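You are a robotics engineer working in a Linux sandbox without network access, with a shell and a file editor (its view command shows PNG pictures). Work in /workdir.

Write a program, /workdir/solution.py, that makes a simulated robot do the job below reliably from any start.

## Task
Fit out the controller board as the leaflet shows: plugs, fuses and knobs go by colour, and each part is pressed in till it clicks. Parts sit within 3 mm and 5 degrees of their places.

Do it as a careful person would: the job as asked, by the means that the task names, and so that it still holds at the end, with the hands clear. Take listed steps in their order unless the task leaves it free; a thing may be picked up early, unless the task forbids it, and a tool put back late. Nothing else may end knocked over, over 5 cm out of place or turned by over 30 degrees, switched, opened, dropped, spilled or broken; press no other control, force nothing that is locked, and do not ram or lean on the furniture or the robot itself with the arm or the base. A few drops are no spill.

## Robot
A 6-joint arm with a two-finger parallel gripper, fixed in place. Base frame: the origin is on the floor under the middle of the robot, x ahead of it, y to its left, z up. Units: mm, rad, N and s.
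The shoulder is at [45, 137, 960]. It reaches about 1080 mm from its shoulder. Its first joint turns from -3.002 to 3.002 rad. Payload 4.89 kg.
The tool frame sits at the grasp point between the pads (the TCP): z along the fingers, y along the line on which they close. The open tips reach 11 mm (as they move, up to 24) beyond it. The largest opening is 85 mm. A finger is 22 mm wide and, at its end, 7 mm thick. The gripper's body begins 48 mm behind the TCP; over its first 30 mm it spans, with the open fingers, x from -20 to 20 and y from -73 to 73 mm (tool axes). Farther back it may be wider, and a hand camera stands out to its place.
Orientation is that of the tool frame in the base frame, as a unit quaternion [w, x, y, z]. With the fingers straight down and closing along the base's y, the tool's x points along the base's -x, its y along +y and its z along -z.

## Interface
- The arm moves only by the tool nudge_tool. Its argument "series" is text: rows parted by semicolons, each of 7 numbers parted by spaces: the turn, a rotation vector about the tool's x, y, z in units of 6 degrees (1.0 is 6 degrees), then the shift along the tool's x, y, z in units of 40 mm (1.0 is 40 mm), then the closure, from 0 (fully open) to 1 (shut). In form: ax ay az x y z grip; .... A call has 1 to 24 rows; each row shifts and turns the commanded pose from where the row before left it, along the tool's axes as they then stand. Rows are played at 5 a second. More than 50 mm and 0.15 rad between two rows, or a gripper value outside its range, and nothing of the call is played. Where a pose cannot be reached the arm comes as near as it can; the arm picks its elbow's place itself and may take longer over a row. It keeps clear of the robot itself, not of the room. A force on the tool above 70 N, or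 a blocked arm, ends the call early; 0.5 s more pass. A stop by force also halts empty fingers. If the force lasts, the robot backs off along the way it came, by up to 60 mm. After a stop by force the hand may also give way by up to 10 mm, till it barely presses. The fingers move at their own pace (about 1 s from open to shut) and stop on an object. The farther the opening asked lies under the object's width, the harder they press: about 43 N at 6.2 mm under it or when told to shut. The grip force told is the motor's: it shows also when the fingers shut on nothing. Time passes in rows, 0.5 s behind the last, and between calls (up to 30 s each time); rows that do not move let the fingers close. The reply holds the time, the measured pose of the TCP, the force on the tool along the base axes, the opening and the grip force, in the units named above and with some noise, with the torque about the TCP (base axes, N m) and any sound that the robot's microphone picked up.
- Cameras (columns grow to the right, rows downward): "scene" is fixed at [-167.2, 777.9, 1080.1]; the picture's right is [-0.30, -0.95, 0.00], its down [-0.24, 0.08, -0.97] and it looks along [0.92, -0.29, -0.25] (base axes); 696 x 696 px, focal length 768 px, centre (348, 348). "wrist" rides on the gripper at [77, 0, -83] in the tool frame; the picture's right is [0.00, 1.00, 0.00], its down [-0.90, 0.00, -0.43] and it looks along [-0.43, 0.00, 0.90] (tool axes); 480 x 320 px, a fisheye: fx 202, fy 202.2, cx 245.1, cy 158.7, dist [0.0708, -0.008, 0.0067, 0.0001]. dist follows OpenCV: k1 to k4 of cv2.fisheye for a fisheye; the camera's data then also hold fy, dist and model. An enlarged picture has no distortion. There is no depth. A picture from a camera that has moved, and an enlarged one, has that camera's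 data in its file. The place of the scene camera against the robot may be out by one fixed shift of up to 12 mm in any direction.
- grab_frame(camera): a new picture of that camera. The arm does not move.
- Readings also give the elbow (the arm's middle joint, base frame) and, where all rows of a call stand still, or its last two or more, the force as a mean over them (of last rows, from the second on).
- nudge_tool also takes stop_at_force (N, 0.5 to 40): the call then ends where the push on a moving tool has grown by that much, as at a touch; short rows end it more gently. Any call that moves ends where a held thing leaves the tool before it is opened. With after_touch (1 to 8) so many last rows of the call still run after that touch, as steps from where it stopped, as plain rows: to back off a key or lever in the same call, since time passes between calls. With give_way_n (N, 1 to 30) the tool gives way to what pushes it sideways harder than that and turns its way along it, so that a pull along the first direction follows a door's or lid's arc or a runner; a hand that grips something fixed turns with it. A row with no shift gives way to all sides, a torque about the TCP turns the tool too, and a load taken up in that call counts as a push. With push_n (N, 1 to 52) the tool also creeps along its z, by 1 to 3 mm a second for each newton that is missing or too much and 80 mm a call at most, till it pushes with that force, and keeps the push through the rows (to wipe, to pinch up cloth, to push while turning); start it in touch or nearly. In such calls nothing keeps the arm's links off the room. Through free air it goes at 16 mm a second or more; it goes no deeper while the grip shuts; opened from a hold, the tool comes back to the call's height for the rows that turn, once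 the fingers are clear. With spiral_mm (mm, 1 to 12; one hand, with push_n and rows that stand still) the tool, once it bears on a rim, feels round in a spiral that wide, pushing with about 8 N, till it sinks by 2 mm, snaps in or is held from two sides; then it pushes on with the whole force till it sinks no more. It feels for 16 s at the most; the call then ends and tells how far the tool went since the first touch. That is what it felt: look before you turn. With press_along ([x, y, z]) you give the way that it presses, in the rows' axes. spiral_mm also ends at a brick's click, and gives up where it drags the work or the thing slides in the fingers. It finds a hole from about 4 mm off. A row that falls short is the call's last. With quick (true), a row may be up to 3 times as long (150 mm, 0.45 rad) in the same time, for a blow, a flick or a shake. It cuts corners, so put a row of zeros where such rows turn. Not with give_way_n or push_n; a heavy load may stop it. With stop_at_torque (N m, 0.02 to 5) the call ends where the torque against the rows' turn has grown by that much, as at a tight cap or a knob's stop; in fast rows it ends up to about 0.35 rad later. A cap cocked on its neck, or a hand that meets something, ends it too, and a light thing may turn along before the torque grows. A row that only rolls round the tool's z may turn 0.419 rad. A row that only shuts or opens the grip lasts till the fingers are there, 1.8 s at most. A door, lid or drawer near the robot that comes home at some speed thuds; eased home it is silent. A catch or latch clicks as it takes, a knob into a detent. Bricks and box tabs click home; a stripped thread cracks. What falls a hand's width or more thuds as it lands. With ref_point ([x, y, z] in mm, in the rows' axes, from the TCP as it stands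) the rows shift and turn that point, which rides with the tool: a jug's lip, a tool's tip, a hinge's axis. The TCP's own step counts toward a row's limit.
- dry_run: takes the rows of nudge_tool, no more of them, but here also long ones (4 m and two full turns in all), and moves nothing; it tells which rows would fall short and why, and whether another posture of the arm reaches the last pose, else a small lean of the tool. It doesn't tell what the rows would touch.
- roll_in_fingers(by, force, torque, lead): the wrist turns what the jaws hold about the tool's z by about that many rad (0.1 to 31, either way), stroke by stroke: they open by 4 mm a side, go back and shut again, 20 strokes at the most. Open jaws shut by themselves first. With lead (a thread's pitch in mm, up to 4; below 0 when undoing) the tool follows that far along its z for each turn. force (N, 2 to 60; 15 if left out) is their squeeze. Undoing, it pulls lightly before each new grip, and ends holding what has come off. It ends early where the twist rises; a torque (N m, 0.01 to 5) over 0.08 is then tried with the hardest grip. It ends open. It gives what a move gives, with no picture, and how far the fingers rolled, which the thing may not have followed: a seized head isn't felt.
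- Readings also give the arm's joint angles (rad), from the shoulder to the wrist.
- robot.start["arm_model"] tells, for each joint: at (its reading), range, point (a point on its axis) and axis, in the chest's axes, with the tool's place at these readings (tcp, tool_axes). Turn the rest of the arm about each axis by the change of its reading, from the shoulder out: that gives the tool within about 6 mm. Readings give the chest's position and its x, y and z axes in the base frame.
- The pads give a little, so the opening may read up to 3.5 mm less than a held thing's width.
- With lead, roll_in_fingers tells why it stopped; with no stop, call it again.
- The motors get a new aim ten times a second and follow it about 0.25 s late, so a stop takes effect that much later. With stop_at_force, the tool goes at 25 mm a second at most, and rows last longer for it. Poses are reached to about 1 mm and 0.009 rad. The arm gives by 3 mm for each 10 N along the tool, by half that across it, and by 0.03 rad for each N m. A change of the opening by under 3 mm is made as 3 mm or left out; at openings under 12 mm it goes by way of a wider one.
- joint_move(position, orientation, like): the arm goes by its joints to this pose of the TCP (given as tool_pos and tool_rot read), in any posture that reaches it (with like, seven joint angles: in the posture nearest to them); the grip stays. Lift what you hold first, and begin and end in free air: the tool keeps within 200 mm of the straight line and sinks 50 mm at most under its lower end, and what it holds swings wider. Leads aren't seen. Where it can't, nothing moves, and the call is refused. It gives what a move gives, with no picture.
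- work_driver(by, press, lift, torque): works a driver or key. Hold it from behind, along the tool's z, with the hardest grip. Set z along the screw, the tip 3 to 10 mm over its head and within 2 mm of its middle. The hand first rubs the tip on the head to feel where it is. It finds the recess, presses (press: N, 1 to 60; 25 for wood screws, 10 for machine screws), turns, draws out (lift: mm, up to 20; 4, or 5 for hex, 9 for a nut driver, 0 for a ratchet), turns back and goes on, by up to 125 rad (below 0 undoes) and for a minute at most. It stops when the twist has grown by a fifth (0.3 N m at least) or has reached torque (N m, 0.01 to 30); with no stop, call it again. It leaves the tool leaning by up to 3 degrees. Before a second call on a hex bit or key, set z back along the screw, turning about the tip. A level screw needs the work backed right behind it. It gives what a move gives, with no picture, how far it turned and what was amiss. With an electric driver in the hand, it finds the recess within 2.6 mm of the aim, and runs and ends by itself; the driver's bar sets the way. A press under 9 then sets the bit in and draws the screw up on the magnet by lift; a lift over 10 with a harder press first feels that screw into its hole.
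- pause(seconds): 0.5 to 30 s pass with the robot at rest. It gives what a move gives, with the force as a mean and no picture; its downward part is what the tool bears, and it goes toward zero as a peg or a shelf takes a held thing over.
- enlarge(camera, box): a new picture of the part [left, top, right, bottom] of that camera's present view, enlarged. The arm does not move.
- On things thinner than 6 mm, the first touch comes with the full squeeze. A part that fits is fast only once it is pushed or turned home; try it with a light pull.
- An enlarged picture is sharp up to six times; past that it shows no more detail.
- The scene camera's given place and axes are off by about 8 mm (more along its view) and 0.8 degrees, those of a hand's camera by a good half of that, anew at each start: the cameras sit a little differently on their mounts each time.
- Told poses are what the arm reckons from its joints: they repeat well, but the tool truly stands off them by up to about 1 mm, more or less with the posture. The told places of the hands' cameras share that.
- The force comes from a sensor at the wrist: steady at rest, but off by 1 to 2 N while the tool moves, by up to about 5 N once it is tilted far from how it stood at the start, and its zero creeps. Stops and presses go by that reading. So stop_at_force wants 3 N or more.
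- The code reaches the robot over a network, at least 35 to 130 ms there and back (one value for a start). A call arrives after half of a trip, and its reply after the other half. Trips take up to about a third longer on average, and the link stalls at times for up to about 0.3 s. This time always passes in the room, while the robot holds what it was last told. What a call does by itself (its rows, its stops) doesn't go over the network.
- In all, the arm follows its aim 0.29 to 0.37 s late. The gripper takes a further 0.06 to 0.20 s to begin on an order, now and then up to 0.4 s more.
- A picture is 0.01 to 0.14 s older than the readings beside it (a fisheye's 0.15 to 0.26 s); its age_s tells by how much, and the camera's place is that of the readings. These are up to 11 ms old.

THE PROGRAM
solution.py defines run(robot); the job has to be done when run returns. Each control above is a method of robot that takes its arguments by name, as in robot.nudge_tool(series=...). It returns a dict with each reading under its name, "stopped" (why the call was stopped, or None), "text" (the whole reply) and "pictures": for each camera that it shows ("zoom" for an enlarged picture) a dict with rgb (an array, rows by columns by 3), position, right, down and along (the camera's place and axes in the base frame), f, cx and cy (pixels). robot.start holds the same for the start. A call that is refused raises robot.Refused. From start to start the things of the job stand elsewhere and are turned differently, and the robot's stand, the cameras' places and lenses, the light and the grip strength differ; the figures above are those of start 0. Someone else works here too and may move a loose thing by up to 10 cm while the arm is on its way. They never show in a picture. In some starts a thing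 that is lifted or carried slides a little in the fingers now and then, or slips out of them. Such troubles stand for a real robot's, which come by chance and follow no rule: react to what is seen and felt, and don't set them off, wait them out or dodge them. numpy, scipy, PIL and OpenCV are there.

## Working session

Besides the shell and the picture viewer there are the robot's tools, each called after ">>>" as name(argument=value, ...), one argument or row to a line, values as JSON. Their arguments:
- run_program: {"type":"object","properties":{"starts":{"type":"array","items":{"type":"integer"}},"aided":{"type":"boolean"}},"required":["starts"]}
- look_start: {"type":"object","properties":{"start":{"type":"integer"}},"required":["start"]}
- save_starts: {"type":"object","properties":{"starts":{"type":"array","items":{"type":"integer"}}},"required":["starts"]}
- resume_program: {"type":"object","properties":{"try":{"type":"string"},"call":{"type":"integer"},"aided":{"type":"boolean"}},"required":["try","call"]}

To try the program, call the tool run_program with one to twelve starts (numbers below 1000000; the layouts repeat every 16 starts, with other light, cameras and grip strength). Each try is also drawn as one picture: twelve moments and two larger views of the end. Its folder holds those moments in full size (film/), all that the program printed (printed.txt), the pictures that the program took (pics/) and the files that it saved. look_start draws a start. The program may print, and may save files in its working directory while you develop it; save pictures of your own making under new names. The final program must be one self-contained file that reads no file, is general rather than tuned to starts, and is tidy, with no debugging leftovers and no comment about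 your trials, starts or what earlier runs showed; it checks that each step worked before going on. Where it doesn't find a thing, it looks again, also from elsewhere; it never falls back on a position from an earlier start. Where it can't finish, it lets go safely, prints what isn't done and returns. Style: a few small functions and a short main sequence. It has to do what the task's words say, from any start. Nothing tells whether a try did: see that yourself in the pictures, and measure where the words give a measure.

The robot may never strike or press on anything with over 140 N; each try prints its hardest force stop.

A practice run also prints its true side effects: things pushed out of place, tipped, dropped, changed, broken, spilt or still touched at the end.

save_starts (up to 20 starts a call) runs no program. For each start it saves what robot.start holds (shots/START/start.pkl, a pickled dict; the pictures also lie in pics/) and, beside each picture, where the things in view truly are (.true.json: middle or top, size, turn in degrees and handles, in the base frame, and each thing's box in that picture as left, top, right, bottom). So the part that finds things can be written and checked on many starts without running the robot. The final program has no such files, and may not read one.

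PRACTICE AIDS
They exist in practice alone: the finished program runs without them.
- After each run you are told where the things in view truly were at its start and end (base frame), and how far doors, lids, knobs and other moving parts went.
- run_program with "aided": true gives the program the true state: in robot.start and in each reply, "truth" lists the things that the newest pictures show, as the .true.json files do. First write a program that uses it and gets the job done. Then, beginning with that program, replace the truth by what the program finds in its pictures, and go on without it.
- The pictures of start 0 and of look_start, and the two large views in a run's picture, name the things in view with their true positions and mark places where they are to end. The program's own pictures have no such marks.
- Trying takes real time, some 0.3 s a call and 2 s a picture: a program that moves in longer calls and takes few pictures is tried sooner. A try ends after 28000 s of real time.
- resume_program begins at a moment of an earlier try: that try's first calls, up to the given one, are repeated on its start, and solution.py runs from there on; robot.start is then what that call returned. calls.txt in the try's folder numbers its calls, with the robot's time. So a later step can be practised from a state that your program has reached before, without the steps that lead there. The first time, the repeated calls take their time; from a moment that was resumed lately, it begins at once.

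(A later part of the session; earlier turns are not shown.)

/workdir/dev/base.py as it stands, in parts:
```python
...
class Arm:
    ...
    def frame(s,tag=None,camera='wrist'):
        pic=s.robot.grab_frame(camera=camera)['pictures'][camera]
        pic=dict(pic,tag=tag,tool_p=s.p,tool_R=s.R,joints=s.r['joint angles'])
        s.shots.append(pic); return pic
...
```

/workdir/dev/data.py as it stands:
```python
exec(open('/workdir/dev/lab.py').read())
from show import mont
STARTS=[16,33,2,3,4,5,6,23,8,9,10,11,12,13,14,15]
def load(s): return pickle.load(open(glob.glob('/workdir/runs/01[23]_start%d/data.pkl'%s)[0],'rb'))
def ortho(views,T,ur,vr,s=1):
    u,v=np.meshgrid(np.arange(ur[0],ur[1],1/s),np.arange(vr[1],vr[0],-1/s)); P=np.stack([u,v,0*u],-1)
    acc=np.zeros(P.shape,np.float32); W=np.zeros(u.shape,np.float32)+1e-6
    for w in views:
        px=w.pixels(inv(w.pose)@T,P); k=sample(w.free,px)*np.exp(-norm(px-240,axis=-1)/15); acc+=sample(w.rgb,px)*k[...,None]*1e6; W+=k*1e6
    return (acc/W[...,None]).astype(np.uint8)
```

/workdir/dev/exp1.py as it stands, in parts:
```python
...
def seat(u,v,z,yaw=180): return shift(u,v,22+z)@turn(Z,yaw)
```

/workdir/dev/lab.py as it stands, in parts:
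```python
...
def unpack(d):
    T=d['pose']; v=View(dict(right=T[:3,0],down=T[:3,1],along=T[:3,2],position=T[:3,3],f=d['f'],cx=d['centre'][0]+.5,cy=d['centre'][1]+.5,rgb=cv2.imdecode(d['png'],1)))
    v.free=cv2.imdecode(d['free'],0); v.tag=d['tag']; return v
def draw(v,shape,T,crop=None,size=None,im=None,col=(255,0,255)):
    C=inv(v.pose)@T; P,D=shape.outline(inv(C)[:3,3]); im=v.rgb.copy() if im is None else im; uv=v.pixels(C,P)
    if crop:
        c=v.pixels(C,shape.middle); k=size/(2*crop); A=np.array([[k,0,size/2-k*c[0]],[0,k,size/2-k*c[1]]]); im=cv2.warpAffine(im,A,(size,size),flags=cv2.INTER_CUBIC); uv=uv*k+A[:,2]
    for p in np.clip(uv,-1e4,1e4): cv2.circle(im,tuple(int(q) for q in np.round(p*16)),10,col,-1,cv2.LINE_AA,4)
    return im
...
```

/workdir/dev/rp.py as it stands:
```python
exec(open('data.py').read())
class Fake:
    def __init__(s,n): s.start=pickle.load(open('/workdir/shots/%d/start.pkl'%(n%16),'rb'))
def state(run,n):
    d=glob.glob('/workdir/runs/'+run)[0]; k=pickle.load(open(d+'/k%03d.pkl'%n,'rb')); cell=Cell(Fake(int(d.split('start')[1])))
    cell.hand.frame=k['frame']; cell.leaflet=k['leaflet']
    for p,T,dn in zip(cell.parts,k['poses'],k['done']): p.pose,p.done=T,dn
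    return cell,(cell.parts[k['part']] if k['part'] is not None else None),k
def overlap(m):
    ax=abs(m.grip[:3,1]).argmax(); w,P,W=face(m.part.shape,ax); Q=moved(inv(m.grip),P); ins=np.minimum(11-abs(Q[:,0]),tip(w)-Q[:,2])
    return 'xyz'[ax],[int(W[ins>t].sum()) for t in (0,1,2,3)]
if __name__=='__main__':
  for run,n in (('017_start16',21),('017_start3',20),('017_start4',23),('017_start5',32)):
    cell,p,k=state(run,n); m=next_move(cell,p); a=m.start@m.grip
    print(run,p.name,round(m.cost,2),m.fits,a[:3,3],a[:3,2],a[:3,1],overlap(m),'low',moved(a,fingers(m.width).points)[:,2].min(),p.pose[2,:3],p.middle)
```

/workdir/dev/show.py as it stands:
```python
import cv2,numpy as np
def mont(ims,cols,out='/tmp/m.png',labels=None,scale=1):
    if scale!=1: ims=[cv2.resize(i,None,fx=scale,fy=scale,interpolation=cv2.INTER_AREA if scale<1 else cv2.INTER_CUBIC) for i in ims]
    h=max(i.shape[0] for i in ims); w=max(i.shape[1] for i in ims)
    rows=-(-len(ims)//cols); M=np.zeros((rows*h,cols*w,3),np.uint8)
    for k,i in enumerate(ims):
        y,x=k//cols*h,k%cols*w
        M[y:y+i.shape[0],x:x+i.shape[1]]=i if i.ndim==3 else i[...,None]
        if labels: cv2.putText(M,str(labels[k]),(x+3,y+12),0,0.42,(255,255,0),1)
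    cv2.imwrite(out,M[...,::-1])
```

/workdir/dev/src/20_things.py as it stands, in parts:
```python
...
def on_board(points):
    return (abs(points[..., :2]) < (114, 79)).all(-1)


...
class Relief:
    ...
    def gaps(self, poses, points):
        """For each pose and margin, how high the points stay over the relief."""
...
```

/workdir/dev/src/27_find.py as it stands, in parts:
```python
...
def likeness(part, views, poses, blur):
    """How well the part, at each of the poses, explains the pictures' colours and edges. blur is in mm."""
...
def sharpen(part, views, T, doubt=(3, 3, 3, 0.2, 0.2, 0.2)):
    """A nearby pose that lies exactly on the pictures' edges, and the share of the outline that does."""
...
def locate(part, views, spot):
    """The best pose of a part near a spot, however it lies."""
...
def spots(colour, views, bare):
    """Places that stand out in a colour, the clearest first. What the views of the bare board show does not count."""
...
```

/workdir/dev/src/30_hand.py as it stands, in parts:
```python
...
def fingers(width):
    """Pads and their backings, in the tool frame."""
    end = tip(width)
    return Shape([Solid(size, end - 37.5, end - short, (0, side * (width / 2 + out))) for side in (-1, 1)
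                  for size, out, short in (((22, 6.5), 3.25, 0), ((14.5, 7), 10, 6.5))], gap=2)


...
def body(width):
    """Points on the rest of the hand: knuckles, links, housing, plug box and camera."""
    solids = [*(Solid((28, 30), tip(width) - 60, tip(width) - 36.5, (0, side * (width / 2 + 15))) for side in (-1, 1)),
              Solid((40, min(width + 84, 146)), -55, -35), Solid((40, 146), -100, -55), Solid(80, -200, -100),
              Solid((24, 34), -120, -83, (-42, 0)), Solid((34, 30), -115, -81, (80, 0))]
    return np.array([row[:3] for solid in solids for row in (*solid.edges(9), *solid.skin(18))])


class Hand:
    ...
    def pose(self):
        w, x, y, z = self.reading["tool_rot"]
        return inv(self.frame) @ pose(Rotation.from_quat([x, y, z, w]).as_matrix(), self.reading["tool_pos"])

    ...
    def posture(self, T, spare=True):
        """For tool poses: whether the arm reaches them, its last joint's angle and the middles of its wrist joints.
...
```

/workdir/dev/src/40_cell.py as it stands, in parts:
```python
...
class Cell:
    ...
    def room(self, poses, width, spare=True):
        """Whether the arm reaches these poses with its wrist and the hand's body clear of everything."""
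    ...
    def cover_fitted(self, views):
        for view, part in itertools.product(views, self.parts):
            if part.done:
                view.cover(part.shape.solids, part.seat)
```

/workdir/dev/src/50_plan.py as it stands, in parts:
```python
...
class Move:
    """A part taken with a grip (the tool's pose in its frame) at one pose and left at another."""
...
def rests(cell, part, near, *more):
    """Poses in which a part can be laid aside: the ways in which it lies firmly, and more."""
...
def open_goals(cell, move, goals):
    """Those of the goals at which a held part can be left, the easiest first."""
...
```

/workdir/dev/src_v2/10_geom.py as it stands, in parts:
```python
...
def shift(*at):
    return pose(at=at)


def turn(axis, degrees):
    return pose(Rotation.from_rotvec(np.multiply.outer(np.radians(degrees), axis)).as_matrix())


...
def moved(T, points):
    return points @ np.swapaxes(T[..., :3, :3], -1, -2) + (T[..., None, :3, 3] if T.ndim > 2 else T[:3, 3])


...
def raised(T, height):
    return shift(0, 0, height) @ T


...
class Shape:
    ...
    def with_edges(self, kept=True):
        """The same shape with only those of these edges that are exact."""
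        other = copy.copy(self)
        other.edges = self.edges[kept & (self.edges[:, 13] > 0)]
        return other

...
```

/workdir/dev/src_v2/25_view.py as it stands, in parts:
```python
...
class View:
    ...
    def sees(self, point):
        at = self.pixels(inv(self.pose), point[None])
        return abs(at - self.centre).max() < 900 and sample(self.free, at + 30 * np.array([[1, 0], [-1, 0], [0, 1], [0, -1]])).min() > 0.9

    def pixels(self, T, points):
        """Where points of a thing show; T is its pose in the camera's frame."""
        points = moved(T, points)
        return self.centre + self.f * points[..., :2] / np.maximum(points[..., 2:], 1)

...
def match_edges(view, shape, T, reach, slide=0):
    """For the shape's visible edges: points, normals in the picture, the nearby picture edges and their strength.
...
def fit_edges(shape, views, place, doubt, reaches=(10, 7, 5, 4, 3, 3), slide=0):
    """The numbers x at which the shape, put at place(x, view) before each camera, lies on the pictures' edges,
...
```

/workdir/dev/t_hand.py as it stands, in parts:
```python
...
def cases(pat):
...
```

View /tmp/m.png

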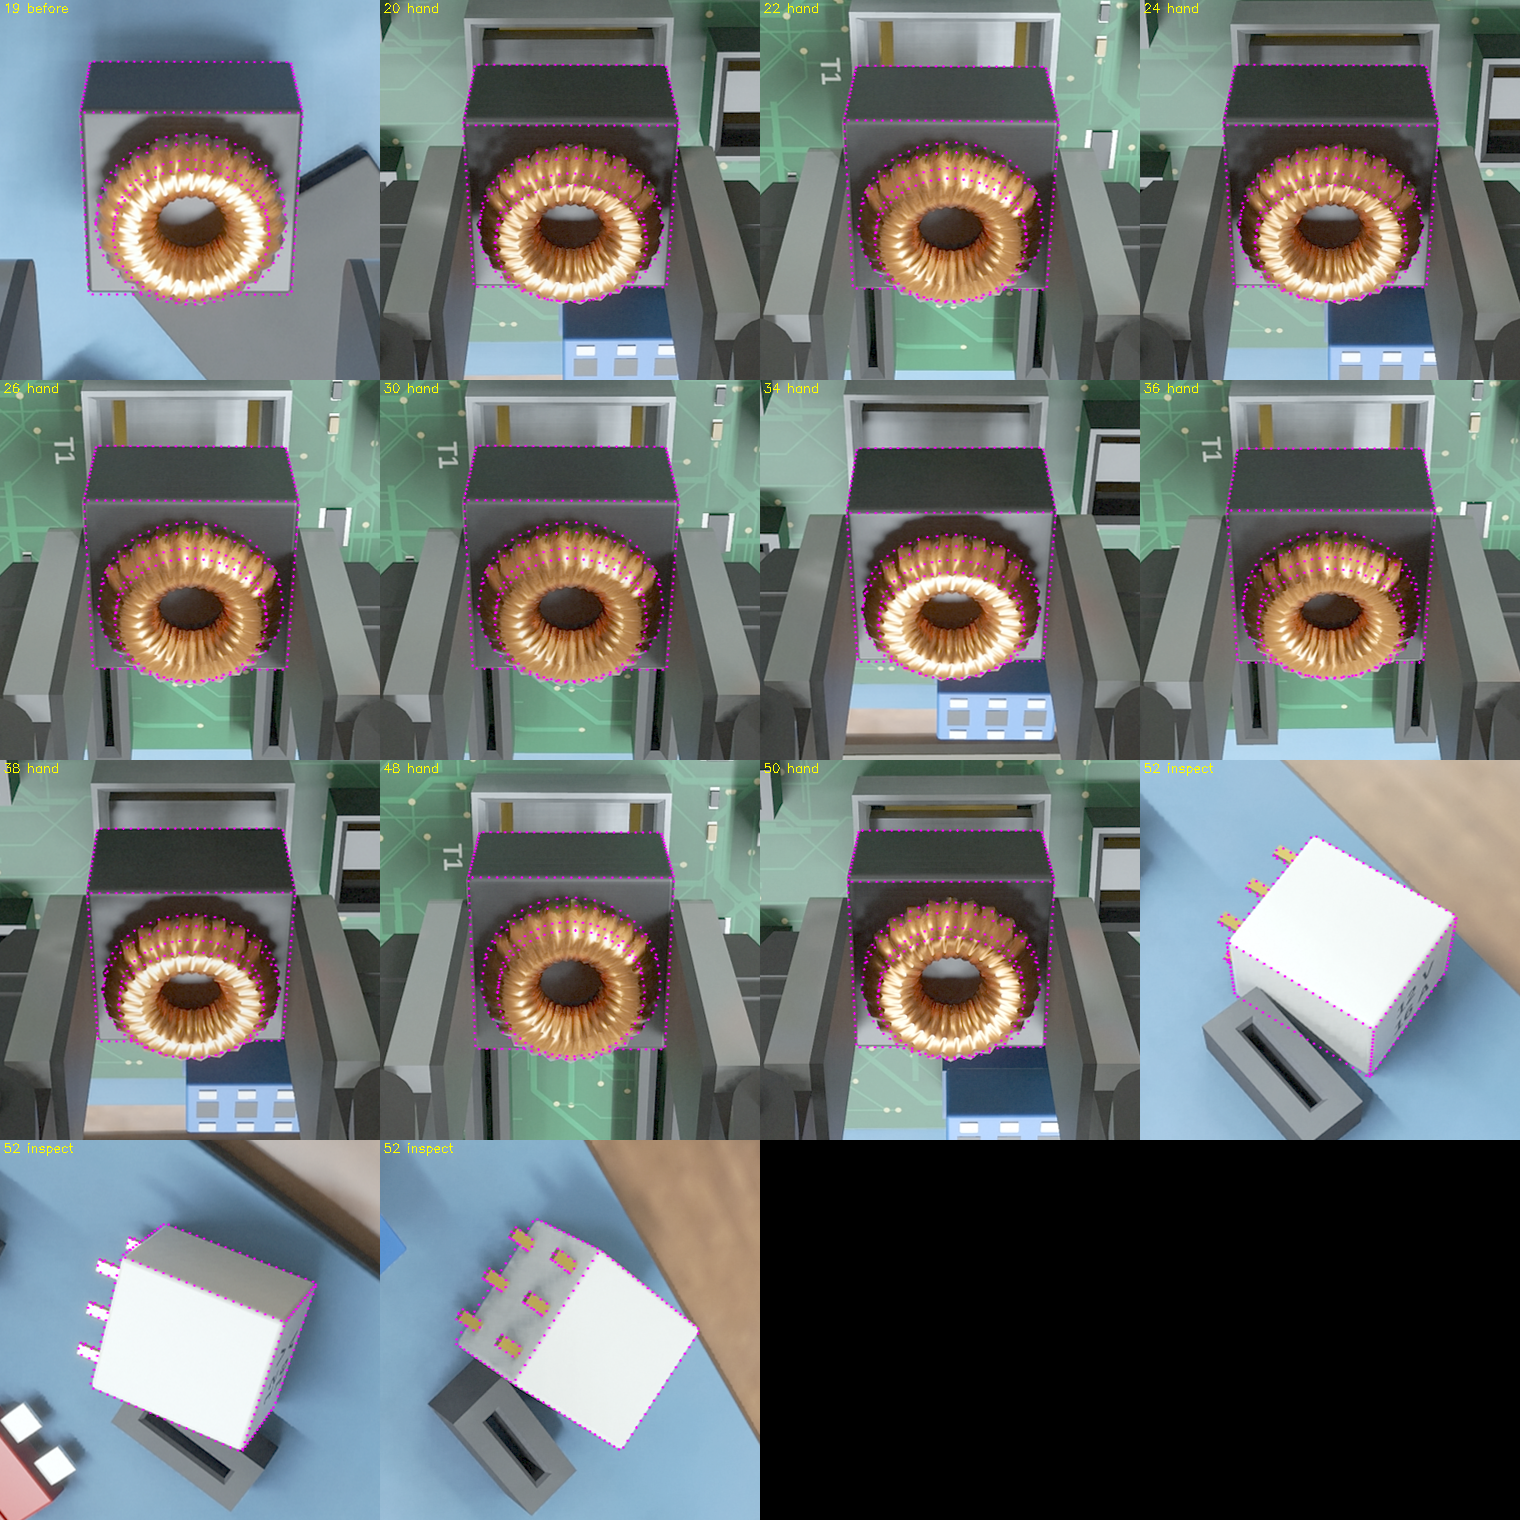

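```bash
cd /workdir/dev; export OMP_NUM_THREADS=1 OPENBLAS_NUM_THREADS=1; cat > /tmp/a.py <<'EOF'
exec(open('data.py').read())
K=kit()
for n in (20,22,24,26,28,30):
    k=pickle.load(open('/workdir/runs/019_start204/k%03d.pkl'%n,'rb')); G=inv(k['hand'])@k['T']; v=k['views'][0]
    print(n,G[:3,2]*57.3,moved(G,K[4].shape.middle),'hand z',k['hand'][:3,2]*57.3,'part z',k['T'][:3,2]*57.3,'cam',(inv(k['hand'])@v['pose'])[:3,3])
EOF
python3 /tmp/a.py; awk '/move copper/{c++} c==1' ../runs/019_start204/log.txt | head -42 | cut -c1-170
```

```text
20 [ -2.26  -0.12 -57.26] [ 3.97 -0.66 19.53] hand z [ -0.08   0.41 -57.3 ] part z [ 0.21  1.85 57.27] cam [ 77.46  -1.85 -83.12]
22 [  0.65  -0.23 -57.3 ] [ 3.5  -0.09 19.4 ] hand z [  2.36  -0.01 -57.25] part z [-3.01 -0.22 57.22] cam [ 76.93  -1.2  -83.6 ]
24 [ -2.18  -0.23 -57.26] [ 3.59 -0.45 19.41] hand z [  0.18  -0.45 -57.3 ] part z [ 0.06  2.63 57.24] cam [ 77.28  -1.73 -83.27]
26 [  0.57  -0.23 -57.3 ] [ 3.44 -0.5  19.55] hand z [  2.36  -0.02 -57.25] part z [-2.93 -0.21 57.22] cam [ 76.72  -1.63 -83.49]
28 [ -2.29  -0.21 -57.25] [ 3.81 -0.34 19.47] hand z [  0.1   -0.66 -57.3 ] part z [ 0.11  2.95 57.22] cam [ 77.38  -1.55 -83.49]
30 [  0.72  -0.16 -57.3 ] [ 3.43  0.02 19.55] hand z [  2.26  -0.06 -57.26] part z [-2.97 -0.1  57.22] cam [ 76.8   -0.99 -83.35]
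 338.5 move copper transformer (np.float64(0.05), np.True_, 30, array([27.,  6., 23.]), [1, 0], np.float64(0.0))
 343.2       . 1  [143.02 -15.7   96.56] F [-1.63 -0.21  0.6 ] w 37.2  
 348.1       . 21  [165.97  17.93  70.46] F [ 0.35 -1.2  -0.6 ] w 37.2  
 348.1 before 0.85 [ 0.37 -0.04  0.32]
 348.1       keep 19 before
 350.1       . 6 {'stop_at_force': 6} [166.96  18.92  53.36] F [-0.21 -0.92  0.4 ] w 37.2  
 352.2       . 7 {'stop_at_force': 5} [166.54  18.49  41.36] F [-0.14 -0.28  0.4 ] w 37.2  
 353.7       . 1  [166.4   18.49  41.56] F [-0.64 -0.78  0.7 ] w 29.9  
 353.7 gripped 29.9 [ 0.19  0.03  0.38  0.   -0.01 -0.  ]
 355.0       . 3  [166.25  18.35  57.66] F [ 0.35 -0.35 -0.7 ] w 29.9  
 357.7       . 10  [26.59 10.24 75.96] F [-0.07 -0.64 -0.2 ] w 29.9  
 357.7 in hand [0.99, 0.43, 0.43, 0.45, 0.4] [-0.62  0.6  -0.35  1.94 -0.12  0.02]
 357.7       keep 20 hand
 357.7 board 0.91 [0.27 0.29 0.07]
 357.7       keep 21 board
 361.4       . 19 {'stop_at_force': 4} [27.02  9.39 62.26] F [ 0.71 -0.43  0.8 ] w 29.9 stopped in row 15: the force on the tool changed by as much as was ask 
 361.4 touch [0.59 0.05 3.87]
 363.1       . 5  [26.25 10.03 76.46] F [ 0.56 -1.13 -0.4 ] w 29.9  
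 367.4       . 18  [30.34  5.5  75.96] F [ 0.28 -1.13 -0.2 ] w 29.9  
 367.4 in hand [0.96, 0.96, 0.77, 0.81, 0.74] [ 1.28  0.6   0.17  0.11 -2.89 -0.18]
 367.4       keep 22 hand
 367.4 board 0.82 [-0.04  0.13  0.02]
 367.4       keep 23 board
 371.2       . 19 {'stop_at_force': 4} [30.65  6.71 61.66] F [ 0.07 -0.78 -1.  ] w 29.9 stopped in row 15: the force on the tool changed by as much as was ask 
 371.2 touch [-0.06  0.47  3.64]
 372.9       . 5  [30.57  6.78 76.56] F [ 0.21 -0.78 -0.6 ] w 29.9  
 377.1       . 17  [27.32  9.33 75.56] F [ 0.49 -1.06 -0.1 ] w 29.9  
 377.1 in hand [1.0, 0.45, 0.43, 0.37, 0.46] [ 0.37 -0.89  0.01 -2.81 -0.    0.24]
 377.1       keep 24 hand
 377.1 board 0.89 [-0.08  0.21  0.07]
 377.1       keep 25 board
 380.7       . 19 {'stop_at_force': 4} [26.02  8.59 62.76] F [ 0.57 -0.42  0.4 ] w 29.9 stopped in row 14: the force on the tool changed by as much as was ask 
 380.7 touch [-0.44  1.03  4.51]
 382.4       . 5  [26.16  8.31 76.06] F [-0.28 -0.28 -1.  ] w 29.9  
 386.7       . 18  [30.47  6.82 76.76] F [-0.28 -1.13 -0.5 ] w 29.9  
 386.7 in hand [0.95, 0.95, 0.72, 0.82, 0.6] [-0.93  0.05 -0.12 -0.    2.74 -0.22]
 386.7       keep 26 hand
 386.7 board 0.81 [ 0.11 -0.16  0.12]
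 386.7       keep 27 board
 390.3       . 19 {'stop_at_force': 4} [31.34  6.68 62.06] F [-0.21 -1.06  1.  ] w 29.9 stopped in row 14: the force on the tool changed by as much as was ask 
 390.3 touch [-0.75  0.16  3.78]
 392.1       . 5  [30.56  6.05 76.06] F [-0.43 -0.85 -1.  ] w 29.9  
```

```bash
cd /workdir/dev; export OMP_NUM_THREADS=1 OPENBLAS_NUM_THREADS=1; cat > t_hand3.py <<'EOF'
from t_hand import *
SL = pose(at=[(x,0,z) for x in np.arange(-10,10.1,2.5) for z in np.arange(-5,12.6,2.5)])
allsh={}
for s,n,k,expected in cases(sys.argv[1]):
    part=K[k['part']]; view=unpack(k['views'][0]); H=k['hand']
    middle=moved(expected,part.shape.middle); pivot=pose(H[:3,:3],middle)
    slid=pivot@SL@inv(pivot)@expected
    doubt=(1,1,1,.008,.008,.008)
    T0,s0=sharpen(part,[view],expected,doubt)
    allsh.setdefault(part.kind.__name__,[]).append(round(float(s0),2))
    fits=[sharpen(part,[view],T,doubt) for T in slid]
    D=np.array([moved(T,part.shape.middle)-middle for T,_ in fits]); sh=np.array([f[1] for f in fits])
    b=(sh-0.01*norm(D,axis=1)).argmax()
    if sh[b]>s0+0.08 or s0<0.6: print(s,n,part.name,'%.2f'%s0,(moved(T0,part.shape.middle)-middle).round(1),'%.2f'%sh[b],D[b].round(1),'lean %d'%np.degrees(np.arccos(-H[2,2])))
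for k,v in allsh.items(): print(k,sorted(v))
EOF
time python3 t_hand3.py '019*'
```

```text
200 58 white relay 0.76 [ 0.   0.2 -0.3] 0.89 [ 0.1  1.4 -0.8] lean 25
200 92 purple card 0.45 [ 0.3 -0.2 -0. ] 0.82 [ 0.3 -0.4 -2.4] lean 64
200 138 purple card 0.63 [-0.   0.6 -0. ] 0.82 [-0.   1.8  5.2] lean 40
200 175 purple card 0.57 [ 0.2  0.1 -0.4] 0.59 [ 0.1  0.8 -1.4] lean 64
200 214 blue fuse 0.58 [ 0.  -0.2 -0.2] 0.70 [ 0.  -3.9 -5.9] lean 55
200 218 yellow fuse 0.30 [ 0.4 -0.3 -0.1] 0.74 [  0.1  -1.8 -10.8] lean 50
201 44 white relay 0.81 [ 0.7  0.5 -0.5] 0.91 [ 0.6  1.7 -1.2] lean 24
201 90 purple card 0.70 [ 1.  -0.2 -0.2] 0.78 [0.1 1.2 1.1] lean 45
202 10 orange plug 0.77 [-0.3  0.4  0.5] 0.93 [-0.2  0.   3.5] lean 45
202 154 yellow fuse 0.59 [-0.  -0.9 -0.1] 0.88 [-0.  -5.3  2. ] lean 44
202 186 yellow fuse 0.67 [-0.  -0.2 -0. ] 0.95 [ 0.2  1.6 -1.6] lean 45
203 14 blue plug 0.69 [ 0.3 -0.2  0.1] 0.82 [ 0.4 -1.   1.3] lean 0
203 70 red fuse 0.74 [-0.  -0.2  0. ] 0.91 [ 0.  -4.1 -5.8] lean 50
204 121 red fuse 0.75 [ 0.   0.1 -0. ] 0.85 [-0.   0.7 -3.2] lean 45
205 74 red fuse 0.61 [ 0.  -0.4 -0.1] 0.81 [-0.  -6.3  0.2] lean 44
206 15 blue plug 0.75 [-1.   0.5 -0.6] 0.86 [-1.6  0.5  0.3] lean 0
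206 19 grey plug 0.70 [-0.4  0.1  0.5] 0.88 [-0.4 -0.4  1.1] lean 0
206 29 white relay 0.76 [-0.3  0.4 -0.5] 0.91 [-0.3  1.7 -1. ] lean 25
206 36 white relay 0.76 [-0.4  0.1 -0.5] 0.90 [-0.3  1.9 -1.4] lean 24
206 47 purple card 0.51 [ 0.5 -0.4 -0.2] 0.90 [-0.5  0.7  1.3] lean 55
207 107 blue fuse 0.54 [0.  0.  0.1] 0.71 [ 0.  -0.8  3.3] lean 45
plug [0.67, 0.67, 0.67, 0.69, 0.7, 0.72, 0.75, 0.75, 0.77, 0.79, 0.79, 0.79, 0.8, 0.8, 0.8, 0.8, 0.82, 0.84, 0.86, 0.87, 0.88, 0.89, 0.9, 0.91, 0.93, 0.96, 0.96, 0.97, 0.98, 0.99, 0.99, 1.0]
transformer [0.86, 0.87, 0.87, 0.9, 0.91, 0.93, 0.94, 0.96, 0.96, 0.96, 0.98]
relay [0.71, 0.74, 0.76, 0.76, 0.76, 0.81, 0.83, 0.83, 0.84, 0.85, 0.88, 0.88, 0.89, 0.9, 0.92, 0.93, 0.94, 0.94, 0.95, 0.97, 0.97, 0.99, 1.0, 1.0, 1.0]
card [0.45, 0.51, 0.57, 0.63, 0.7, 0.83, 0.84, 0.84, 0.85, 0.85, 0.87, 0.87, 0.87, 0.88, 0.88, 0.88, 0.89, 0.89, 0.89, 0.9, 0.9, 0.9, 0.9, 0.9, 0.91, 0.92, 0.92, 0.93, 1.0]
fuse [0.3, 0.54, 0.58, 0.59, 0.61, 0.67, 0.73, 0.74, 0.74, 0.74, 0.75, 0.75, 0.75, 0.75, 0.75, 0.76, 0.76, 0.76, 0.76, 0.77, 0.77, 0.77, 0.77, 0.78, 0.78, 0.78, 0.81, 0.83]
knob [0.67, 0.67, 0.7, 0.74, 0.75, 0.77, 0.77, 0.78, 0.79]
real	1m10.194s
user	1m10.077s
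sys	0m0.096s
```

```bash
cd /workdir/dev; export OMP_NUM_THREADS=1 OPENBLAS_NUM_THREADS=1; cat > t_seat.py <<'EOF'
exec(open('data.py').read())
K=kit()
for d in sorted(glob.glob('/workdir/runs/'+sys.argv[1])):
    L=open(d+'/log.txt').read().split('\n'); F0=None; out=[]; last=None
    for i,l in enumerate(L):
        if 'gripped' in l: first=True
        if 'keep' in l and l.endswith('hand'): kh=int(l.split()[2])
        if 'keep' in l and l.endswith('board') and first:
            first=False; n=int(l.split()[2]); k=pickle.load(open(d+'/k%03d.pkl'%n,'rb')); part=K[pickle.load(open(d+'/k%03d.pkl'%kh,'rb'))['part']]
            if F0 is None: F0=k['frame']
            view=unpack(k['views'][0]); view.pose=inv(F0)@k['frame']@view.pose
            near = BOARD.with_edges(norm(BOARD.points - part.seat[:3, 3], axis=1) < float(os.environ.get('R',48)))
            x, share = fit_edges(near, [view], lambda x, view: inv(view.pose) @ shift(*x), np.array([1.2, 1.2, 0.4]))
            m=match_edges(view,near,inv(view.pose)@shift(*x),3)
            out.append('%s%d:%.2f/%d(%.1f,%.1f)'%(part.kind.__name__[0],n,share,len(m[0]),x[0],x[1]))
    print(d[-3:],' '.join(out))
EOF
python3 t_seat.py '019*'
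```

```text
200 p7:0.83/110(0.2,0.3) p11:0.89/86(0.2,0.1) p15:0.88/90(0.0,0.2) p19:0.98/79(-0.0,-0.0) t23:0.89/106(0.2,0.3) r48:0.81/50(0.3,0.2) r53:0.85/54(0.1,0.3) r59:0.89/89(0.2,0.3) c64:0.67/80(0.2,0.2) c79:0.63/84(0.4,0.3) c94:0.61/93(0.1,0.4) c109:0.70/110(0.3,0.4) c124:0.59/75(0.3,0.5) c139:0.47/81(0.2,-0.5) c155:0.67/93(0.3,0.4) c176:0.86/70(0.4,0.3) c181:0.71/77(0.6,0.5) c198:0.83/192(0.2,0.7) f202:0.85/92(0.6,0.6) f209:0.80/138(0.6,0.5) f215:0.90/83(0.5,0.3) k243:0.89/215(0.2,0.7) k249:0.97/117(0.5,0.6) k253:0.90/115(0.5,0.7)
201 p7:0.85/111(0.2,0.1) p13:0.91/107(-0.0,0.2) p19:0.84/104(0.2,-0.1) p23:0.89/121(-0.0,0.3) t27:0.86/102(-0.0,0.5) r39:0.82/118(-0.0,0.1) r45:0.84/108(0.0,0.3) r51:0.86/88(0.4,0.6) c56:0.55/102(0.2,-0.7) c75:0.89/82(0.2,0.6) c92:0.65/79(0.3,-0.1) c107:0.88/92(0.2,-0.1) c112:0.73/185(0.6,0.1) c126:0.85/130(0.5,0.2) f140:0.64/134(0.4,-0.2) f163:0.60/204(0.2,-0.3) k167:0.78/163(0.2,0.2) k173:0.77/104(0.6,0.4) k179:0.76/101(0.1,-0.0)
202 p5:0.80/103(0.4,0.1) p11:0.92/81(0.6,-0.2) p15:0.95/81(0.4,0.3) p21:0.78/87(0.4,-0.0) t28:0.71/85(0.1,-0.1) t42:0.78/94(0.2,0.4) r46:0.86/54(0.2,0.4) r50:0.89/62(0.3,0.5) r56:0.90/89(0.3,0.8) c60:0.76/65(0.7,0.4) c65:0.77/185(0.5,0.4) c79:0.94/79(0.2,0.5) f88:0.72/127(0.4,0.7) f99:0.52/91(-0.0,0.6) f105:0.76/63(-1.0,0.5) f125:0.71/142(-0.5,0.5) f140:0.62/132(0.3,0.7) f156:0.72/115(0.3,0.6) f172:0.84/139(-0.2,0.5) f188:0.74/117(0.3,0.8) k192:0.87/107(0.3,0.5) k196:0.88/111(0.3,0.8) k200:0.91/109(0.1,0.5)
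203 p5:0.85/90(-0.1,-0.1) p11:0.94/90(-0.1,0.1) p15:0.87/98(-0.2,0.0) p27:0.98/88(-0.1,0.2) t31:0.82/69(0.2,0.2) r47:0.78/54(0.0,0.2) r53:0.74/42(0.1,0.0) r57:0.85/51(-0.2,0.1) c63:0.85/74(-0.1,0.2) c67:0.83/139(-0.0,0.2) f72:0.62/85(0.1,0.3) f85:0.81/64(-0.0,0.4)
204 p5:0.93/72(0.3,0.1) p9:0.87/97(0.3,0.1) p13:0.93/91(0.3,-0.1) p17:0.81/81(0.0,0.0) t21:0.91/101(0.4,0.3) t35:0.94/107(0.0,0.2) t49:0.83/72(0.3,0.1) r55:0.75/71(0.2,0.2) r59:0.86/39(0.3,0.3) r63:0.78/37(0.1,0.5) c69:0.90/76(0.3,0.2) c75:0.79/112(0.4,0.1) f90:0.83/109(0.3,0.3) f108:0.78/84(0.6,-1.0) f123:0.92/47(0.8,-1.2)
205 p5:0.86/73(-0.2,-0.2) p9:0.99/49(-0.2,-0.1) p13:0.88/90(0.0,0.2) p17:0.81/78(-0.1,-0.1) t21:0.91/81(0.4,0.4) r36:0.88/41(-0.2,0.3) r40:0.92/38(-0.2,0.1) r44:0.77/38(-0.1,0.1) r61:0.92/82(0.3,0.3) c65:0.88/71(-0.2,0.1) c69:0.86/181(0.2,0.5) f76:0.80/77(0.3,0.2) f91:0.93/68(0.0,0.2)
206 p7:0.70/111(0.1,-0.3) p12:0.86/88(0.2,0.2) p16:0.99/85(0.1,0.5) p20:0.93/113(0.2,0.3) t24:0.86/97(0.1,0.4) r30:0.78/118(0.1,0.5) r38:0.79/104(0.2,0.7) r44:0.83/87(0.2,0.8) c49:0.58/79(0.2,0.7)
207 p7:0.80/106(-0.0,0.2) p11:0.89/111(-0.1,-0.2) p17:0.90/91(0.0,0.0) p21:0.86/88(-0.3,0.1) t25:0.84/81(-0.1,0.0) r29:0.81/45(-0.2,0.2) r33:0.74/43(0.1,0.5) r37:0.85/86(-0.0,0.3) c42:0.64/84(0.1,0.2) c56:0.87/70(0.0,0.4) c60:0.85/106(-0.0,0.4) f64:0.80/133(0.1,0.2) f71:0.64/89(0.1,0.5) f88:0.81/51(0.1,0.6) f109:0.85/51(0.1,0.4) f124:0.72/52(0.2,0.3) f152:0.83/113(-0.0,0.8)
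```

```bash
cd /workdir/runs; grep -B9 -A3 "aside stopped" 019_start200/log.txt | cut -c1-200; echo; grep -B3 -A4 "no way there" 019_start200/log.txt 019_start202/log.txt 019_start207/log.txt -h | cut -c1-170
```

```text
2732.1 board 0.41 [-0.07 -1.96 -0.03]
2732.1       keep 193 board
2736.9       . 19 {'stop_at_force': 4} [81.4   1.47 80.02] F [-0.5  -1.06  1.8 ] w 42.0  
2736.9 touch [ 0.39 -0.62 -2.44]
2740.4       . 14 {'stop_at_force': 39} [81.33  1.54 62.92] F [-0.21 -1.91  5.4 ] w 42.0  
2740.4 pressed [  0.32  -0.55 -19.54] 0
2743.0       . 10  [78.85  2.75 98.52] F [ 0.42 -0.99  1.3 ] w 42.0  
2743.0 TROUBLE purple card the part does not go in
2747.3       . 18  [  19.26 -118.04   55.22] F [ 6.36 -4.67  5.2 ] w 42.0 stopped in row 18: the force on the tool passed its limit at 80 N (the 
2747.3 TROUBLE aside stopped in row 18: the force on the tool passed its limit at 80 N (the readings are from after the stop); the commanded pose is now the measured one
2748.5       . 28 {'stop_at_force': 4} [  19.33 -118.81   54.52] F [ 5.16 -6.02  6.6 ] w 42.0 stopped in row 1: the force on the tool passed its limit at 70 N (the  
2749.8       . 1  [  18.98 -117.47   49.82] F [ 5.23 -2.69  1.  ] w 46.8  
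2751.3       . 4  [  20.11 -117.89   80.12] F [ 4.88 -2.9   0.  ] w 46.8  

2362.8 pressed [ -0.78   1.26 -15.56] 0
2365.3       . 9  [80.28  2.59 86.42] F [-0.28 -0.28  1.2 ] w 42.0  
2365.3 TROUBLE purple card the part does not go in
2365.3 TROUBLE aside there is no way there
2367.4       . 28 {'stop_at_force': 4} [80.28  2.87 69.12] F [-0.85 -0.42  2.2 ] w 42.0 stopped in row 7: the force on the tool changed by as much as was aske 
2368.6       . 1  [80.35  2.94 69.12] F [-0.5  -0.49  1.7 ] w 46.8  
2369.9       . 3  [80.28  2.87 92.02] F [-0.5  -1.06  1.2 ] w 46.8  
2371.5       . 1  [80.28  2.87 91.92] F [-0.92 -1.48  0.9 ] w 85.2  
--
2624.2       . 7  [79.66  5.3  62.22] F [-0.71 -0.99  0.1 ] w 42.0  
2624.2 in hand [0.39, 0.5, 0.45, 0.54, 0.49] [  0.05 -12.02   6.36 -24.42  -0.04  -0.04]
2624.2       keep 177 hand
2624.2 TROUBLE purple card there is no way there
2629.9       . 37  [  33.65 -112.81   95.82] F [ 0.85 -0.14  0.7 ] w 42.0  
2633.2       . 37  [  18.62 -150.84   42.22] F [ 1.48 -1.06  1.6 ] w 42.0  
2635.1       . 7 {'stop_at_force': 4} [  18.76 -150.98   32.82] F [ 1.84 -1.13  2.5 ] w 42.0 stopped in row 7: the force on the tool changed by as much as was aske 
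2636.4       . 1  [  18.76 -150.98   32.72] F [ 2.05 -1.2   1.9 ] w 46.8  
--
1597.5       . 5  [-47.75 -48.33  65.8 ] F [ 2.12 -0.29  0.3 ] w 5.5  
1597.5 in hand [0.14, 0.43, 0.42, 0.53, 0.42] [ -3.78   0.83 -14.29  -0.28   0.38   0.09]
1597.5       keep 115 hand
1597.5 TROUBLE yellow fuse there is no way there
1603.3       . 47  [-160.06  -53.74  120.4 ] F [ 0.14 -1.84 -1.1 ] w 5.5  
1608.6       . 47  [-247.96  -58.13   65.8 ] F [ 2.4  -3.82 -2.3 ] w 5.5  
1610.5       . 6 {'stop_at_force': 4} [-249.3   -58.77   54.6 ] F [ 1.33 -4.32 -2.9 ] w 5.5  
1613.0       . 9 {'stop_at_force': 3} [-249.16  -59.05   45.4 ] F [ 0.63 -3.89 -2.5 ] w 5.5 stopped in row 9: the force on the tool changed by as much as was aske 
--
1190.9 pressed [ 0.1   1.22 -3.85] 0
1193.0       . 7  [-57.   -28.89  55.52] F [-0.5  -0.21 -0.3 ] w 19.2  
1193.0 TROUBLE blue fuse the part does not go in
1193.0 TROUBLE aside there is no way there
1194.1       . 28 {'stop_at_force': 4} [-56.86 -28.89  54.32] F [-0.57 -0.28  0.1 ] w 19.2 stopped in row 2: the force on the tool changed by as much as was aske 
1195.6       . 1  [-56.86 -28.89  54.32] F [-0.78 -0.35 -0.4 ] w 24.0  
1197.1       . 4  [-57.21 -29.1   84.22] F [-0.64 -0.35 -0.7 ] w 24.0  
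1199.2       . 1  [-57.07 -29.1   84.22] F [-0.71 -0.28 -0.6 ] w 85.3  
--
1590.0 pressed [ 0.11 -0.01 -8.87] 0
1592.3       . 8  [-55.79 -22.88  64.52] F [-0.92 -0.64 -0.8 ] w 19.2  
1592.3 TROUBLE blue fuse the part does not go in
1592.3 TROUBLE aside there is no way there
1594.1       . 28 {'stop_at_force': 4} [-55.93 -22.6   50.62] F [-0.57 -1.27  0.4 ] w 19.2 stopped in row 6: the force on the tool changed by as much as was aske 
1595.8       . 1  [-56.   -22.53  50.62] F [-0.28 -0.85 -0.3 ] w 24.0  
1597.2       . 4  [-55.93 -22.6   80.22] F [-0.57 -0.99 -0.6 ] w 24.0  
1599.2       . 1  [-56.   -22.53  80.12] F [-0.85 -0.99 -0.7 ] w 85.3  
```

```bash
cd /workdir/dev; export OMP_NUM_THREADS=1 OPENBLAS_NUM_THREADS=1; for s in 207 201 200; do grep -B14 "aside there is no way" ../runs/019_start$s/log.txt | grep "hand$"; done; cat > /tmp/a.py <<'EOF'
exec(open('rp.py').read().split("if __name__")[0])
def sethand(cell,H):
    B=cell.hand.frame@H; q=Rotation.from_matrix(B[:3,:3]).as_quat(); cell.hand.reading=dict(cell.hand.reading,tool_pos=B[:3,3],tool_rot=[q[3],*q[:3]])
for run,n,w in [a.split(':') for a in sys.argv[1:]]:
    n=int(n);w=int(w)
    cell,p,k=state(run,n); sethand(cell,k['hand']); cell.map(p)
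    m=Move(0,p,w,inv(k['T'])@k['hand'],p.seat,p.seat); H=k['hand']
    print(run,n,'hand',H[:3,3],H[:3,2],cell.hand.posture(H[None],False)[:2],cell.room(H[None],w,False))
    goals=np.concatenate([raised(place,1)@p.looks for place in rests(cell,p,H[:3,3])]); og=open_goals(cell,m,goals); print(len(goals),len(og))
    points=np.r_[fingers(w).points[::4],body(w),m.held]
    for g in og[:6]:
        G=raised(g,17)@m.grip
        def lifted(poses, height): return pose(at=np.outer(np.maximum(0, height - moved(poses, points)[..., 2].min(1)), Z)) @ poses
        middle = shift(0, -60, 100) @ turn(Z, 90) @ DOWN
        res=[]
        for height, detour in itertools.product((CARRY, CARRY + 40), ([], [middle])):
            ends = lifted(np.array([H, *detour, G]), height)
            over = lifted(np.r_[ends[:1], cell.hand.way(*ends, stride=14, sweep=0.046)], height)
            f=cell.hand.posture(over[1:],False)[0]; r=cell.room(over[1:],w,False); gp=cell.relief.gaps(over[1:], points)[:, -1] > 4
            res.append((len(f),np.flatnonzero(~f)[[0,-1]] if (~f).any() else None,np.flatnonzero(~r)[[0,-1]] if (~r).any() else None,(~gp).sum()))
        print(G[:3,3],G[:3,2],res)
EOF
```

```text
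1182.1       keep 98 hand
1581.5       keep 133 hand
 960.3       keep 65 hand
2354.8       keep 164 hand
```

```bash
cd /workdir/dev; export OMP_NUM_THREADS=1 OPENBLAS_NUM_THREADS=1; python3 /tmp/a.py 019_start207:98:19 019_start201:65:42 2>&1 | cut -c1-260
```

```text
019_start207 98 hand [-56.97 -27.86  58.42] [ 0.01 -0.48 -0.88] (array([ True]), array([-0.17])) [ True]
24 0
019_start201 65 hand [79.55  4.72 87.76] [-0.01  0.52 -0.85] (array([ True]), array([2.82])) [ True]
24 0
```

```bash
cd /workdir/runs; awk '/TROUBLE copper/{c=1} c' 019_start200/log.txt | grep -vE "^ *[0-9.]+ +\. |still" | head -24 | cut -c1-170; echo; awk '/TROUBLE yellow fuse the part does not sit/{c=1} c' 019_start200/log.txt | grep -vE "^ *[0-9.]+ +\. |still" | head -48 | cut -c1-170 | sed 's/np.float64//g'
```

```text
 419.5 TROUBLE copper transformer stopped in row 6: the held thing left the tool; the commanded pose is now the measured one
 487.9       keep 28 survey
 552.9       keep 29 survey
 617.0       keep 30 survey
 681.6       keep 31 survey
 745.6       keep 32 survey
 810.0       keep 33 survey
 873.5       keep 34 survey
 937.9       keep 35 survey
1002.3       keep 36 survey
1066.7       keep 37 survey
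1129.7       keep 38 survey
1194.8       keep 39 survey
1258.5       keep 40 survey
1270.8 inspect white relay [-216.  -11.   17.] 1205 0.74 [-0.5   0.04  0.37 -0.01  0.01  0.  ]
1270.8       keep 41 inspect
1270.8 move white relay (np.float64(0.27), np.True_, 22, array([-12.,   6.,  23.]), [45, 45], np.float64(0.7))
1282.2 before 0.11 [0.03 0.13 0.26]
1282.2       keep 42 before
1282.2 TROUBLE white relay the part has moved
1298.0 inspect white relay [-217.  -12.   17.] -200 0.17 [-1.88  2.3  10.34 -1.19  0.98 -1.46]
1298.0       keep 43 inspect
1362.6       keep 44 survey
1362.6 found white relay [-160.  -10.   18.] 1273

3175.6 TROUBLE yellow fuse the part does not sit in the fingers as it should
3205.4 inspect yellow fuse [  70. -150.    3.] 649 0.79 [-0.28 -0.77 -0.12  0.   -0.01  0.  ]
3205.4       keep 219 inspect
3205.4 move yellow fuse ((0.65), np.False_, 19, array([  70., -140.,    4.]), [0, 0], (-0.0))
3215.9 before 0.97 [0.02 0.31 0.18]
3215.9       keep 220 before
3221.6 gripped 19.2 [-0.49  0.23 -0.08  0.    0.    0.  ]
3247.2 inspect yellow fuse [  69. -149.    3.] 610 0.77 [ 0.12 -0.19  0.26  0.01  0.   -0.01]
3247.2       keep 221 inspect
3247.2 move yellow fuse ((0.64), np.False_, 19, array([  70., -140.,    4.]), [1, 0], (-0.0))
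3257.9 before 0.88 [0.12 0.29 0.19]
3257.9       keep 222 before
3263.4 gripped 19.2 [-0.09 -0.4   0.02 -0.   -0.    0.  ]
3288.7 inspect yellow fuse [  69. -150.    3.] 618 0.77 [ 0.22  0.24  0.31 -0.    0.02  3.14]
3288.7       keep 223 inspect
3288.7 move yellow fuse ((1.7), np.True_, 19, array([-24., -46.,  24.]), [39, 50], (0.8))
3299.2 before 0.89 [ 0.19 -0.13  0.11]
3299.2       keep 224 before
3304.9 gripped 19.2 [ 0.68 -0.42  0.71  0.    0.   -0.01]
3313.7 in hand [0.76, 1.0, 1.0, 1.0, 1.0] [ -0.    -5.87  -2.17 -16.96  -0.01  -0.09]
3313.7       keep 225 hand
3318.7 TROUBLE yellow fuse stopped in row 21: the held thing left the tool; the commanded pose is now the measured one
3384.9       keep 226 survey
3384.9 found white knob [165. -54.  15.] 583
3451.3       keep 227 survey
3451.3 found yellow fuse [-71. -29.  25.] 602
3463.9 inspect yellow fuse [-71. -29.  25.] 645 0.79 [-0.02 -0.38  0.11  0.01  0.    0.02]
3463.9       keep 228 inspect
3463.9 move yellow fuse None
3475.1 shove [-46.58 -23.81  46.36] [-36.   0.   0.]
3497.4 inspect yellow fuse [-108.  -28.   25.] 614 0.77 [-1.7   0.74 25.24  0.61 -1.84  1.87]
3497.4       keep 229 inspect
3497.4 move yellow fuse ((3.06), np.False_, 19, array([-158., -153.,    4.]), [29, 60], (0.9))
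3504.0 shove [-122.65  -41.67   39.86] [-9.32 34.77  0.  ]
3534.6 inspect yellow fuse [-128.   18.   16.] 616 0.75 [ 8.09 -7.95  0.12  0.01  0.02 -2.98]
3534.6       keep 230 inspect
3534.6 move yellow fuse None
3542.3 shove [-125.46  -15.84   30.36] [ 0. 24.  0.]
3564.9 inspect yellow fuse [-121.   34.   16.] 597 0.79 [ 3.28 -0.95  0.04 -0.    0.    3.  ]
3564.9       keep 231 inspect
3564.9 move yellow fuse None
3571.2 shove [-101.78   30.16   46.36] [-24.   0.   0.]
3597.4 inspect yellow fuse [-145.   30.   16.] 646 0.83 [-2.03 -1.2  16.49 -0.02  2.21 -2.23]
3597.4       keep 232 inspect
3597.4 move yellow fuse ((1.28), np.False_, 19, array([  78., -145.,    4.]), [1, 0], (-0.0))
3609.2 before 0.87 [-0.01  0.18  0.18]
3609.2       keep 233 before
3614.9 gripped 19.2 [ 0.21 -0.18 -0.04  0.01  0.    0.  ]
```

```bash
cd /workdir/runs; for s in 200 201 202 203 205 206; do echo == $s; grep -E -B1 "held thing left|found" 019_start$s/log.txt | awk '/left the tool/{c=1} c' | grep -E "^ *[0-9.]+ +\. .*left the|found " | grep -v "not found" | cut -c1-110; done; grep -B12 "TROUBLE blue fuse stopped" 019_start201/log.txt | cut -c1-150| sed 's/np.float64//g'; cd ../dev; cat > /tmp/b.py <<'EOF'
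exec(open('rp.py').read().split("if __name__")[0])
cell,p,k=state('019_start200',28); views=[unpack(d) for d in k['views']]
bare=[unpack(d) for d in pickle.load(open('/workdir/runs/019_start200/k001.pkl','rb'))['views']]
cell.cover_fitted(views); p=cell.parts[4]
sp=spots('copper',views,bare); print(sp[:14])
for s in sp[:14]:
    if on_board(s): r=locate(p,views,s); print(s,r[0],r[2],r[1] is not None and (moved(r[1],p.shape.middle),r[1][:3,2]))
vs=[v for v in views if v.sees(p.seat[:3,3])]; print(len(vs),likeness(p,vs,p.seat[None],0.3),sharpen(p,vs,p.seat)[1],sharpen(p,vs,p.seat)[0][:3,3])
EOF
python3 /tmp/b.py
```

```text
== 200
 419.5       . 17  [ 28.9    8.42 101.52] F [ 0.28 -1.13  0.4 ] w 0.0 stopped in row 6: the held thing left th
1362.6 found white relay [-160.  -10.   18.] 1273
2435.7 found purple card [80. 14. 38.] 1213
2435.7 found yellow fuse [-316.  -51.    9.] 591
2435.7 found blue fuse [-190. -106.    5.] 535
2435.7 found red fuse [-220.  -56.   18.] 399
2528.7 found purple card [80. 14. 42.] 238
2816.3 found purple card [  -0. -174.    7.] 1861
2816.3 found white knob [165. -49.  14.] 492
2917.4       . 20 {'stop_at_force': 4} [-88.82 -46.47  65.12] F [2.47 0.07 1.5 ] w 0.0 stopped in row 9: the h
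2986.9 found red fuse [-79. -94.   9.] 561
3318.7       . 39  [-23.95 -44.06 107.62] F [ 2.4  -0.99  1.6 ] w 0.0 stopped in row 21: the held thing left t
3384.9 found white knob [165. -54.  15.] 583
3451.3 found yellow fuse [-71. -29.  25.] 602
== 201
1913.3       . 12  [  -6.31 -153.08   41.76] F [-0.21  0.35  0.5 ] w 0.0 stopped in row 10: the held thing lef
1986.5 found yellow fuse [-295.  -31.    9.] 338
== 202
 450.7       . 13  [111.6    9.56  99.7 ] F [-0.49  0.64 -1.6 ] w 0.0 stopped in row 6: the held thing left th
 522.5 found copper transformer [211.  15.  21.] 798
1195.2       . 10  [  53.27 -148.34   46.4 ] F [ 0.71  0.42 -0.4 ] w 0.0 stopped in row 7: the held thing left
1267.8 found red fuse [  55. -145.    3.] 569
1700.0 found yellow fuse [-247.  -59.   16.] 146
== 203
 350.9       . 29  [-102.84   82.89  105.06] F [0.21 0.35 0.4 ] w 0.0 stopped in row 9: the held thing left th
 419.6 found grey plug [-173.  152.    7.] 1021
 503.8       . 30  [  45.54 -122.89  101.56] F [0.35 0.35 1.  ] w 0.0 stopped in row 8: the held thing left th
 574.7 found grey plug [  14. -129.    7.] 1202
 761.5       . 30  [-14.68 -20.25 109.56] F [ 1.06 -0.07  1.8 ] w 0.0 stopped in row 24: the held thing left t
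 829.0 found white relay [-37. -28.  33.] 1220
 915.0       . 33  [-10.33 -63.03 109.16] F [ 1.34 -0.35  1.4 ] w 0.0 stopped in row 21: the held thing left t
 983.2 found white relay [-17. -21.  30.] 1067
== 205
 435.4       . 60  [-168.37   14.42  112.8 ] F [-0.07  0.5   0.5 ] w 0.0 stopped in row 17: the held thing lef
 503.7 found blue knob [ 187. -116.    9.] 734
 503.7 found white relay [-167.  -22.   19.] 674
== 206
 626.8       . 21  [-243.48 -117.28   96.86] F [ 0.43  0.99 -0.6 ] w 0.0 stopped in row 8: the held thing left
 697.0 found white relay [-265. -181.    8.] 920
1892.8       keep 141 inspect
1892.8 move blue fuse ((2.87), np.False_, 19, array([ -12., -143.,    4.]), [1, 0], (0.0))
1899.8       . 1  [-191.03  -67.85   71.46] F [-0.99 -0.57  1.3 ] w 26.5  
1903.6       . 15  [-178.85 -119.18   52.76] F [-0.21  0.21  0.6 ] w 26.5  
1903.6 before 0.85 [-0.06  0.   -0.04]
1903.6       keep 142 before
1905.7       . 6 {'stop_at_force': 6} [-178.92 -120.38   37.06] F [-0.64  0.35  0.6 ] w 26.5  
1908.0       . 8 {'stop_at_force': 5} [-178.78 -119.11   24.46] F [-0.21  0.35  1.  ] w 26.5  
1909.4       . 1  [-178.71 -119.18   24.56] F [-0.64  0.78  1.1 ] w 19.2  
1909.4 gripped 19.2 [-0.44 -0.29  0.28 -0.   -0.01 -0.  ]
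1910.7       . 3  [-178.71 -118.61   40.46] F [-0.35  0.35 -0.1 ] w 19.2  
1913.3       . 12  [  -6.31 -153.08   41.76] F [-0.21  0.35  0.5 ] w 0.0 stopped in row 10: the held thing left the tool; the commanded pose is 
1913.3 TROUBLE blue fuse stopped in row 10: the held thing left the tool; the commanded pose is now the measured one
[[44. 42. 31.]]
[44. 42. 31.] -inf 0 False
3 [-986.18] 0.6098168 [30.05  2.61 16.99]
```

```bash
cd /workdir/dev; export OMP_NUM_THREADS=1 OPENBLAS_NUM_THREADS=1; cat > /tmp/b.py <<'EOF'
exec(open('rp.py').read().split("if __name__")[0])
cell,p,k=state('019_start200',28); views=[unpack(d) for d in k['views']]
p=cell.parts[4]; vs=sorted(views,key=lambda v:norm(v.pixels(inv(v.pose),p.seat[:3,3][None])[0]-v.centre))[:4]
print([v.free.mean() for v in vs],[v.pose[:3,3] for v in vs],vs[0].f,vs[0].rgb.shape)
mont([draw(v,p.shape,p.seat,110,380) for v in vs]+[cv2.resize(v.rgb*v.free[...,None],(380,380)) for v in vs],4)
EOF
python3 /tmp/b.py
```

```text
[np.float64(0.9896788194444445), np.float64(0.9905946180555556), np.float64(0.9899652777777778), np.float64(0.990703125)] [array([-97.15,  30.16, 262.72]), array([-37.68, 145.17, 261.32]), array([ 18.15,  32.17, 261.1 ]), array([-50.24, -88.35, 261.86])] 484.5 (480, 480, 3)
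```

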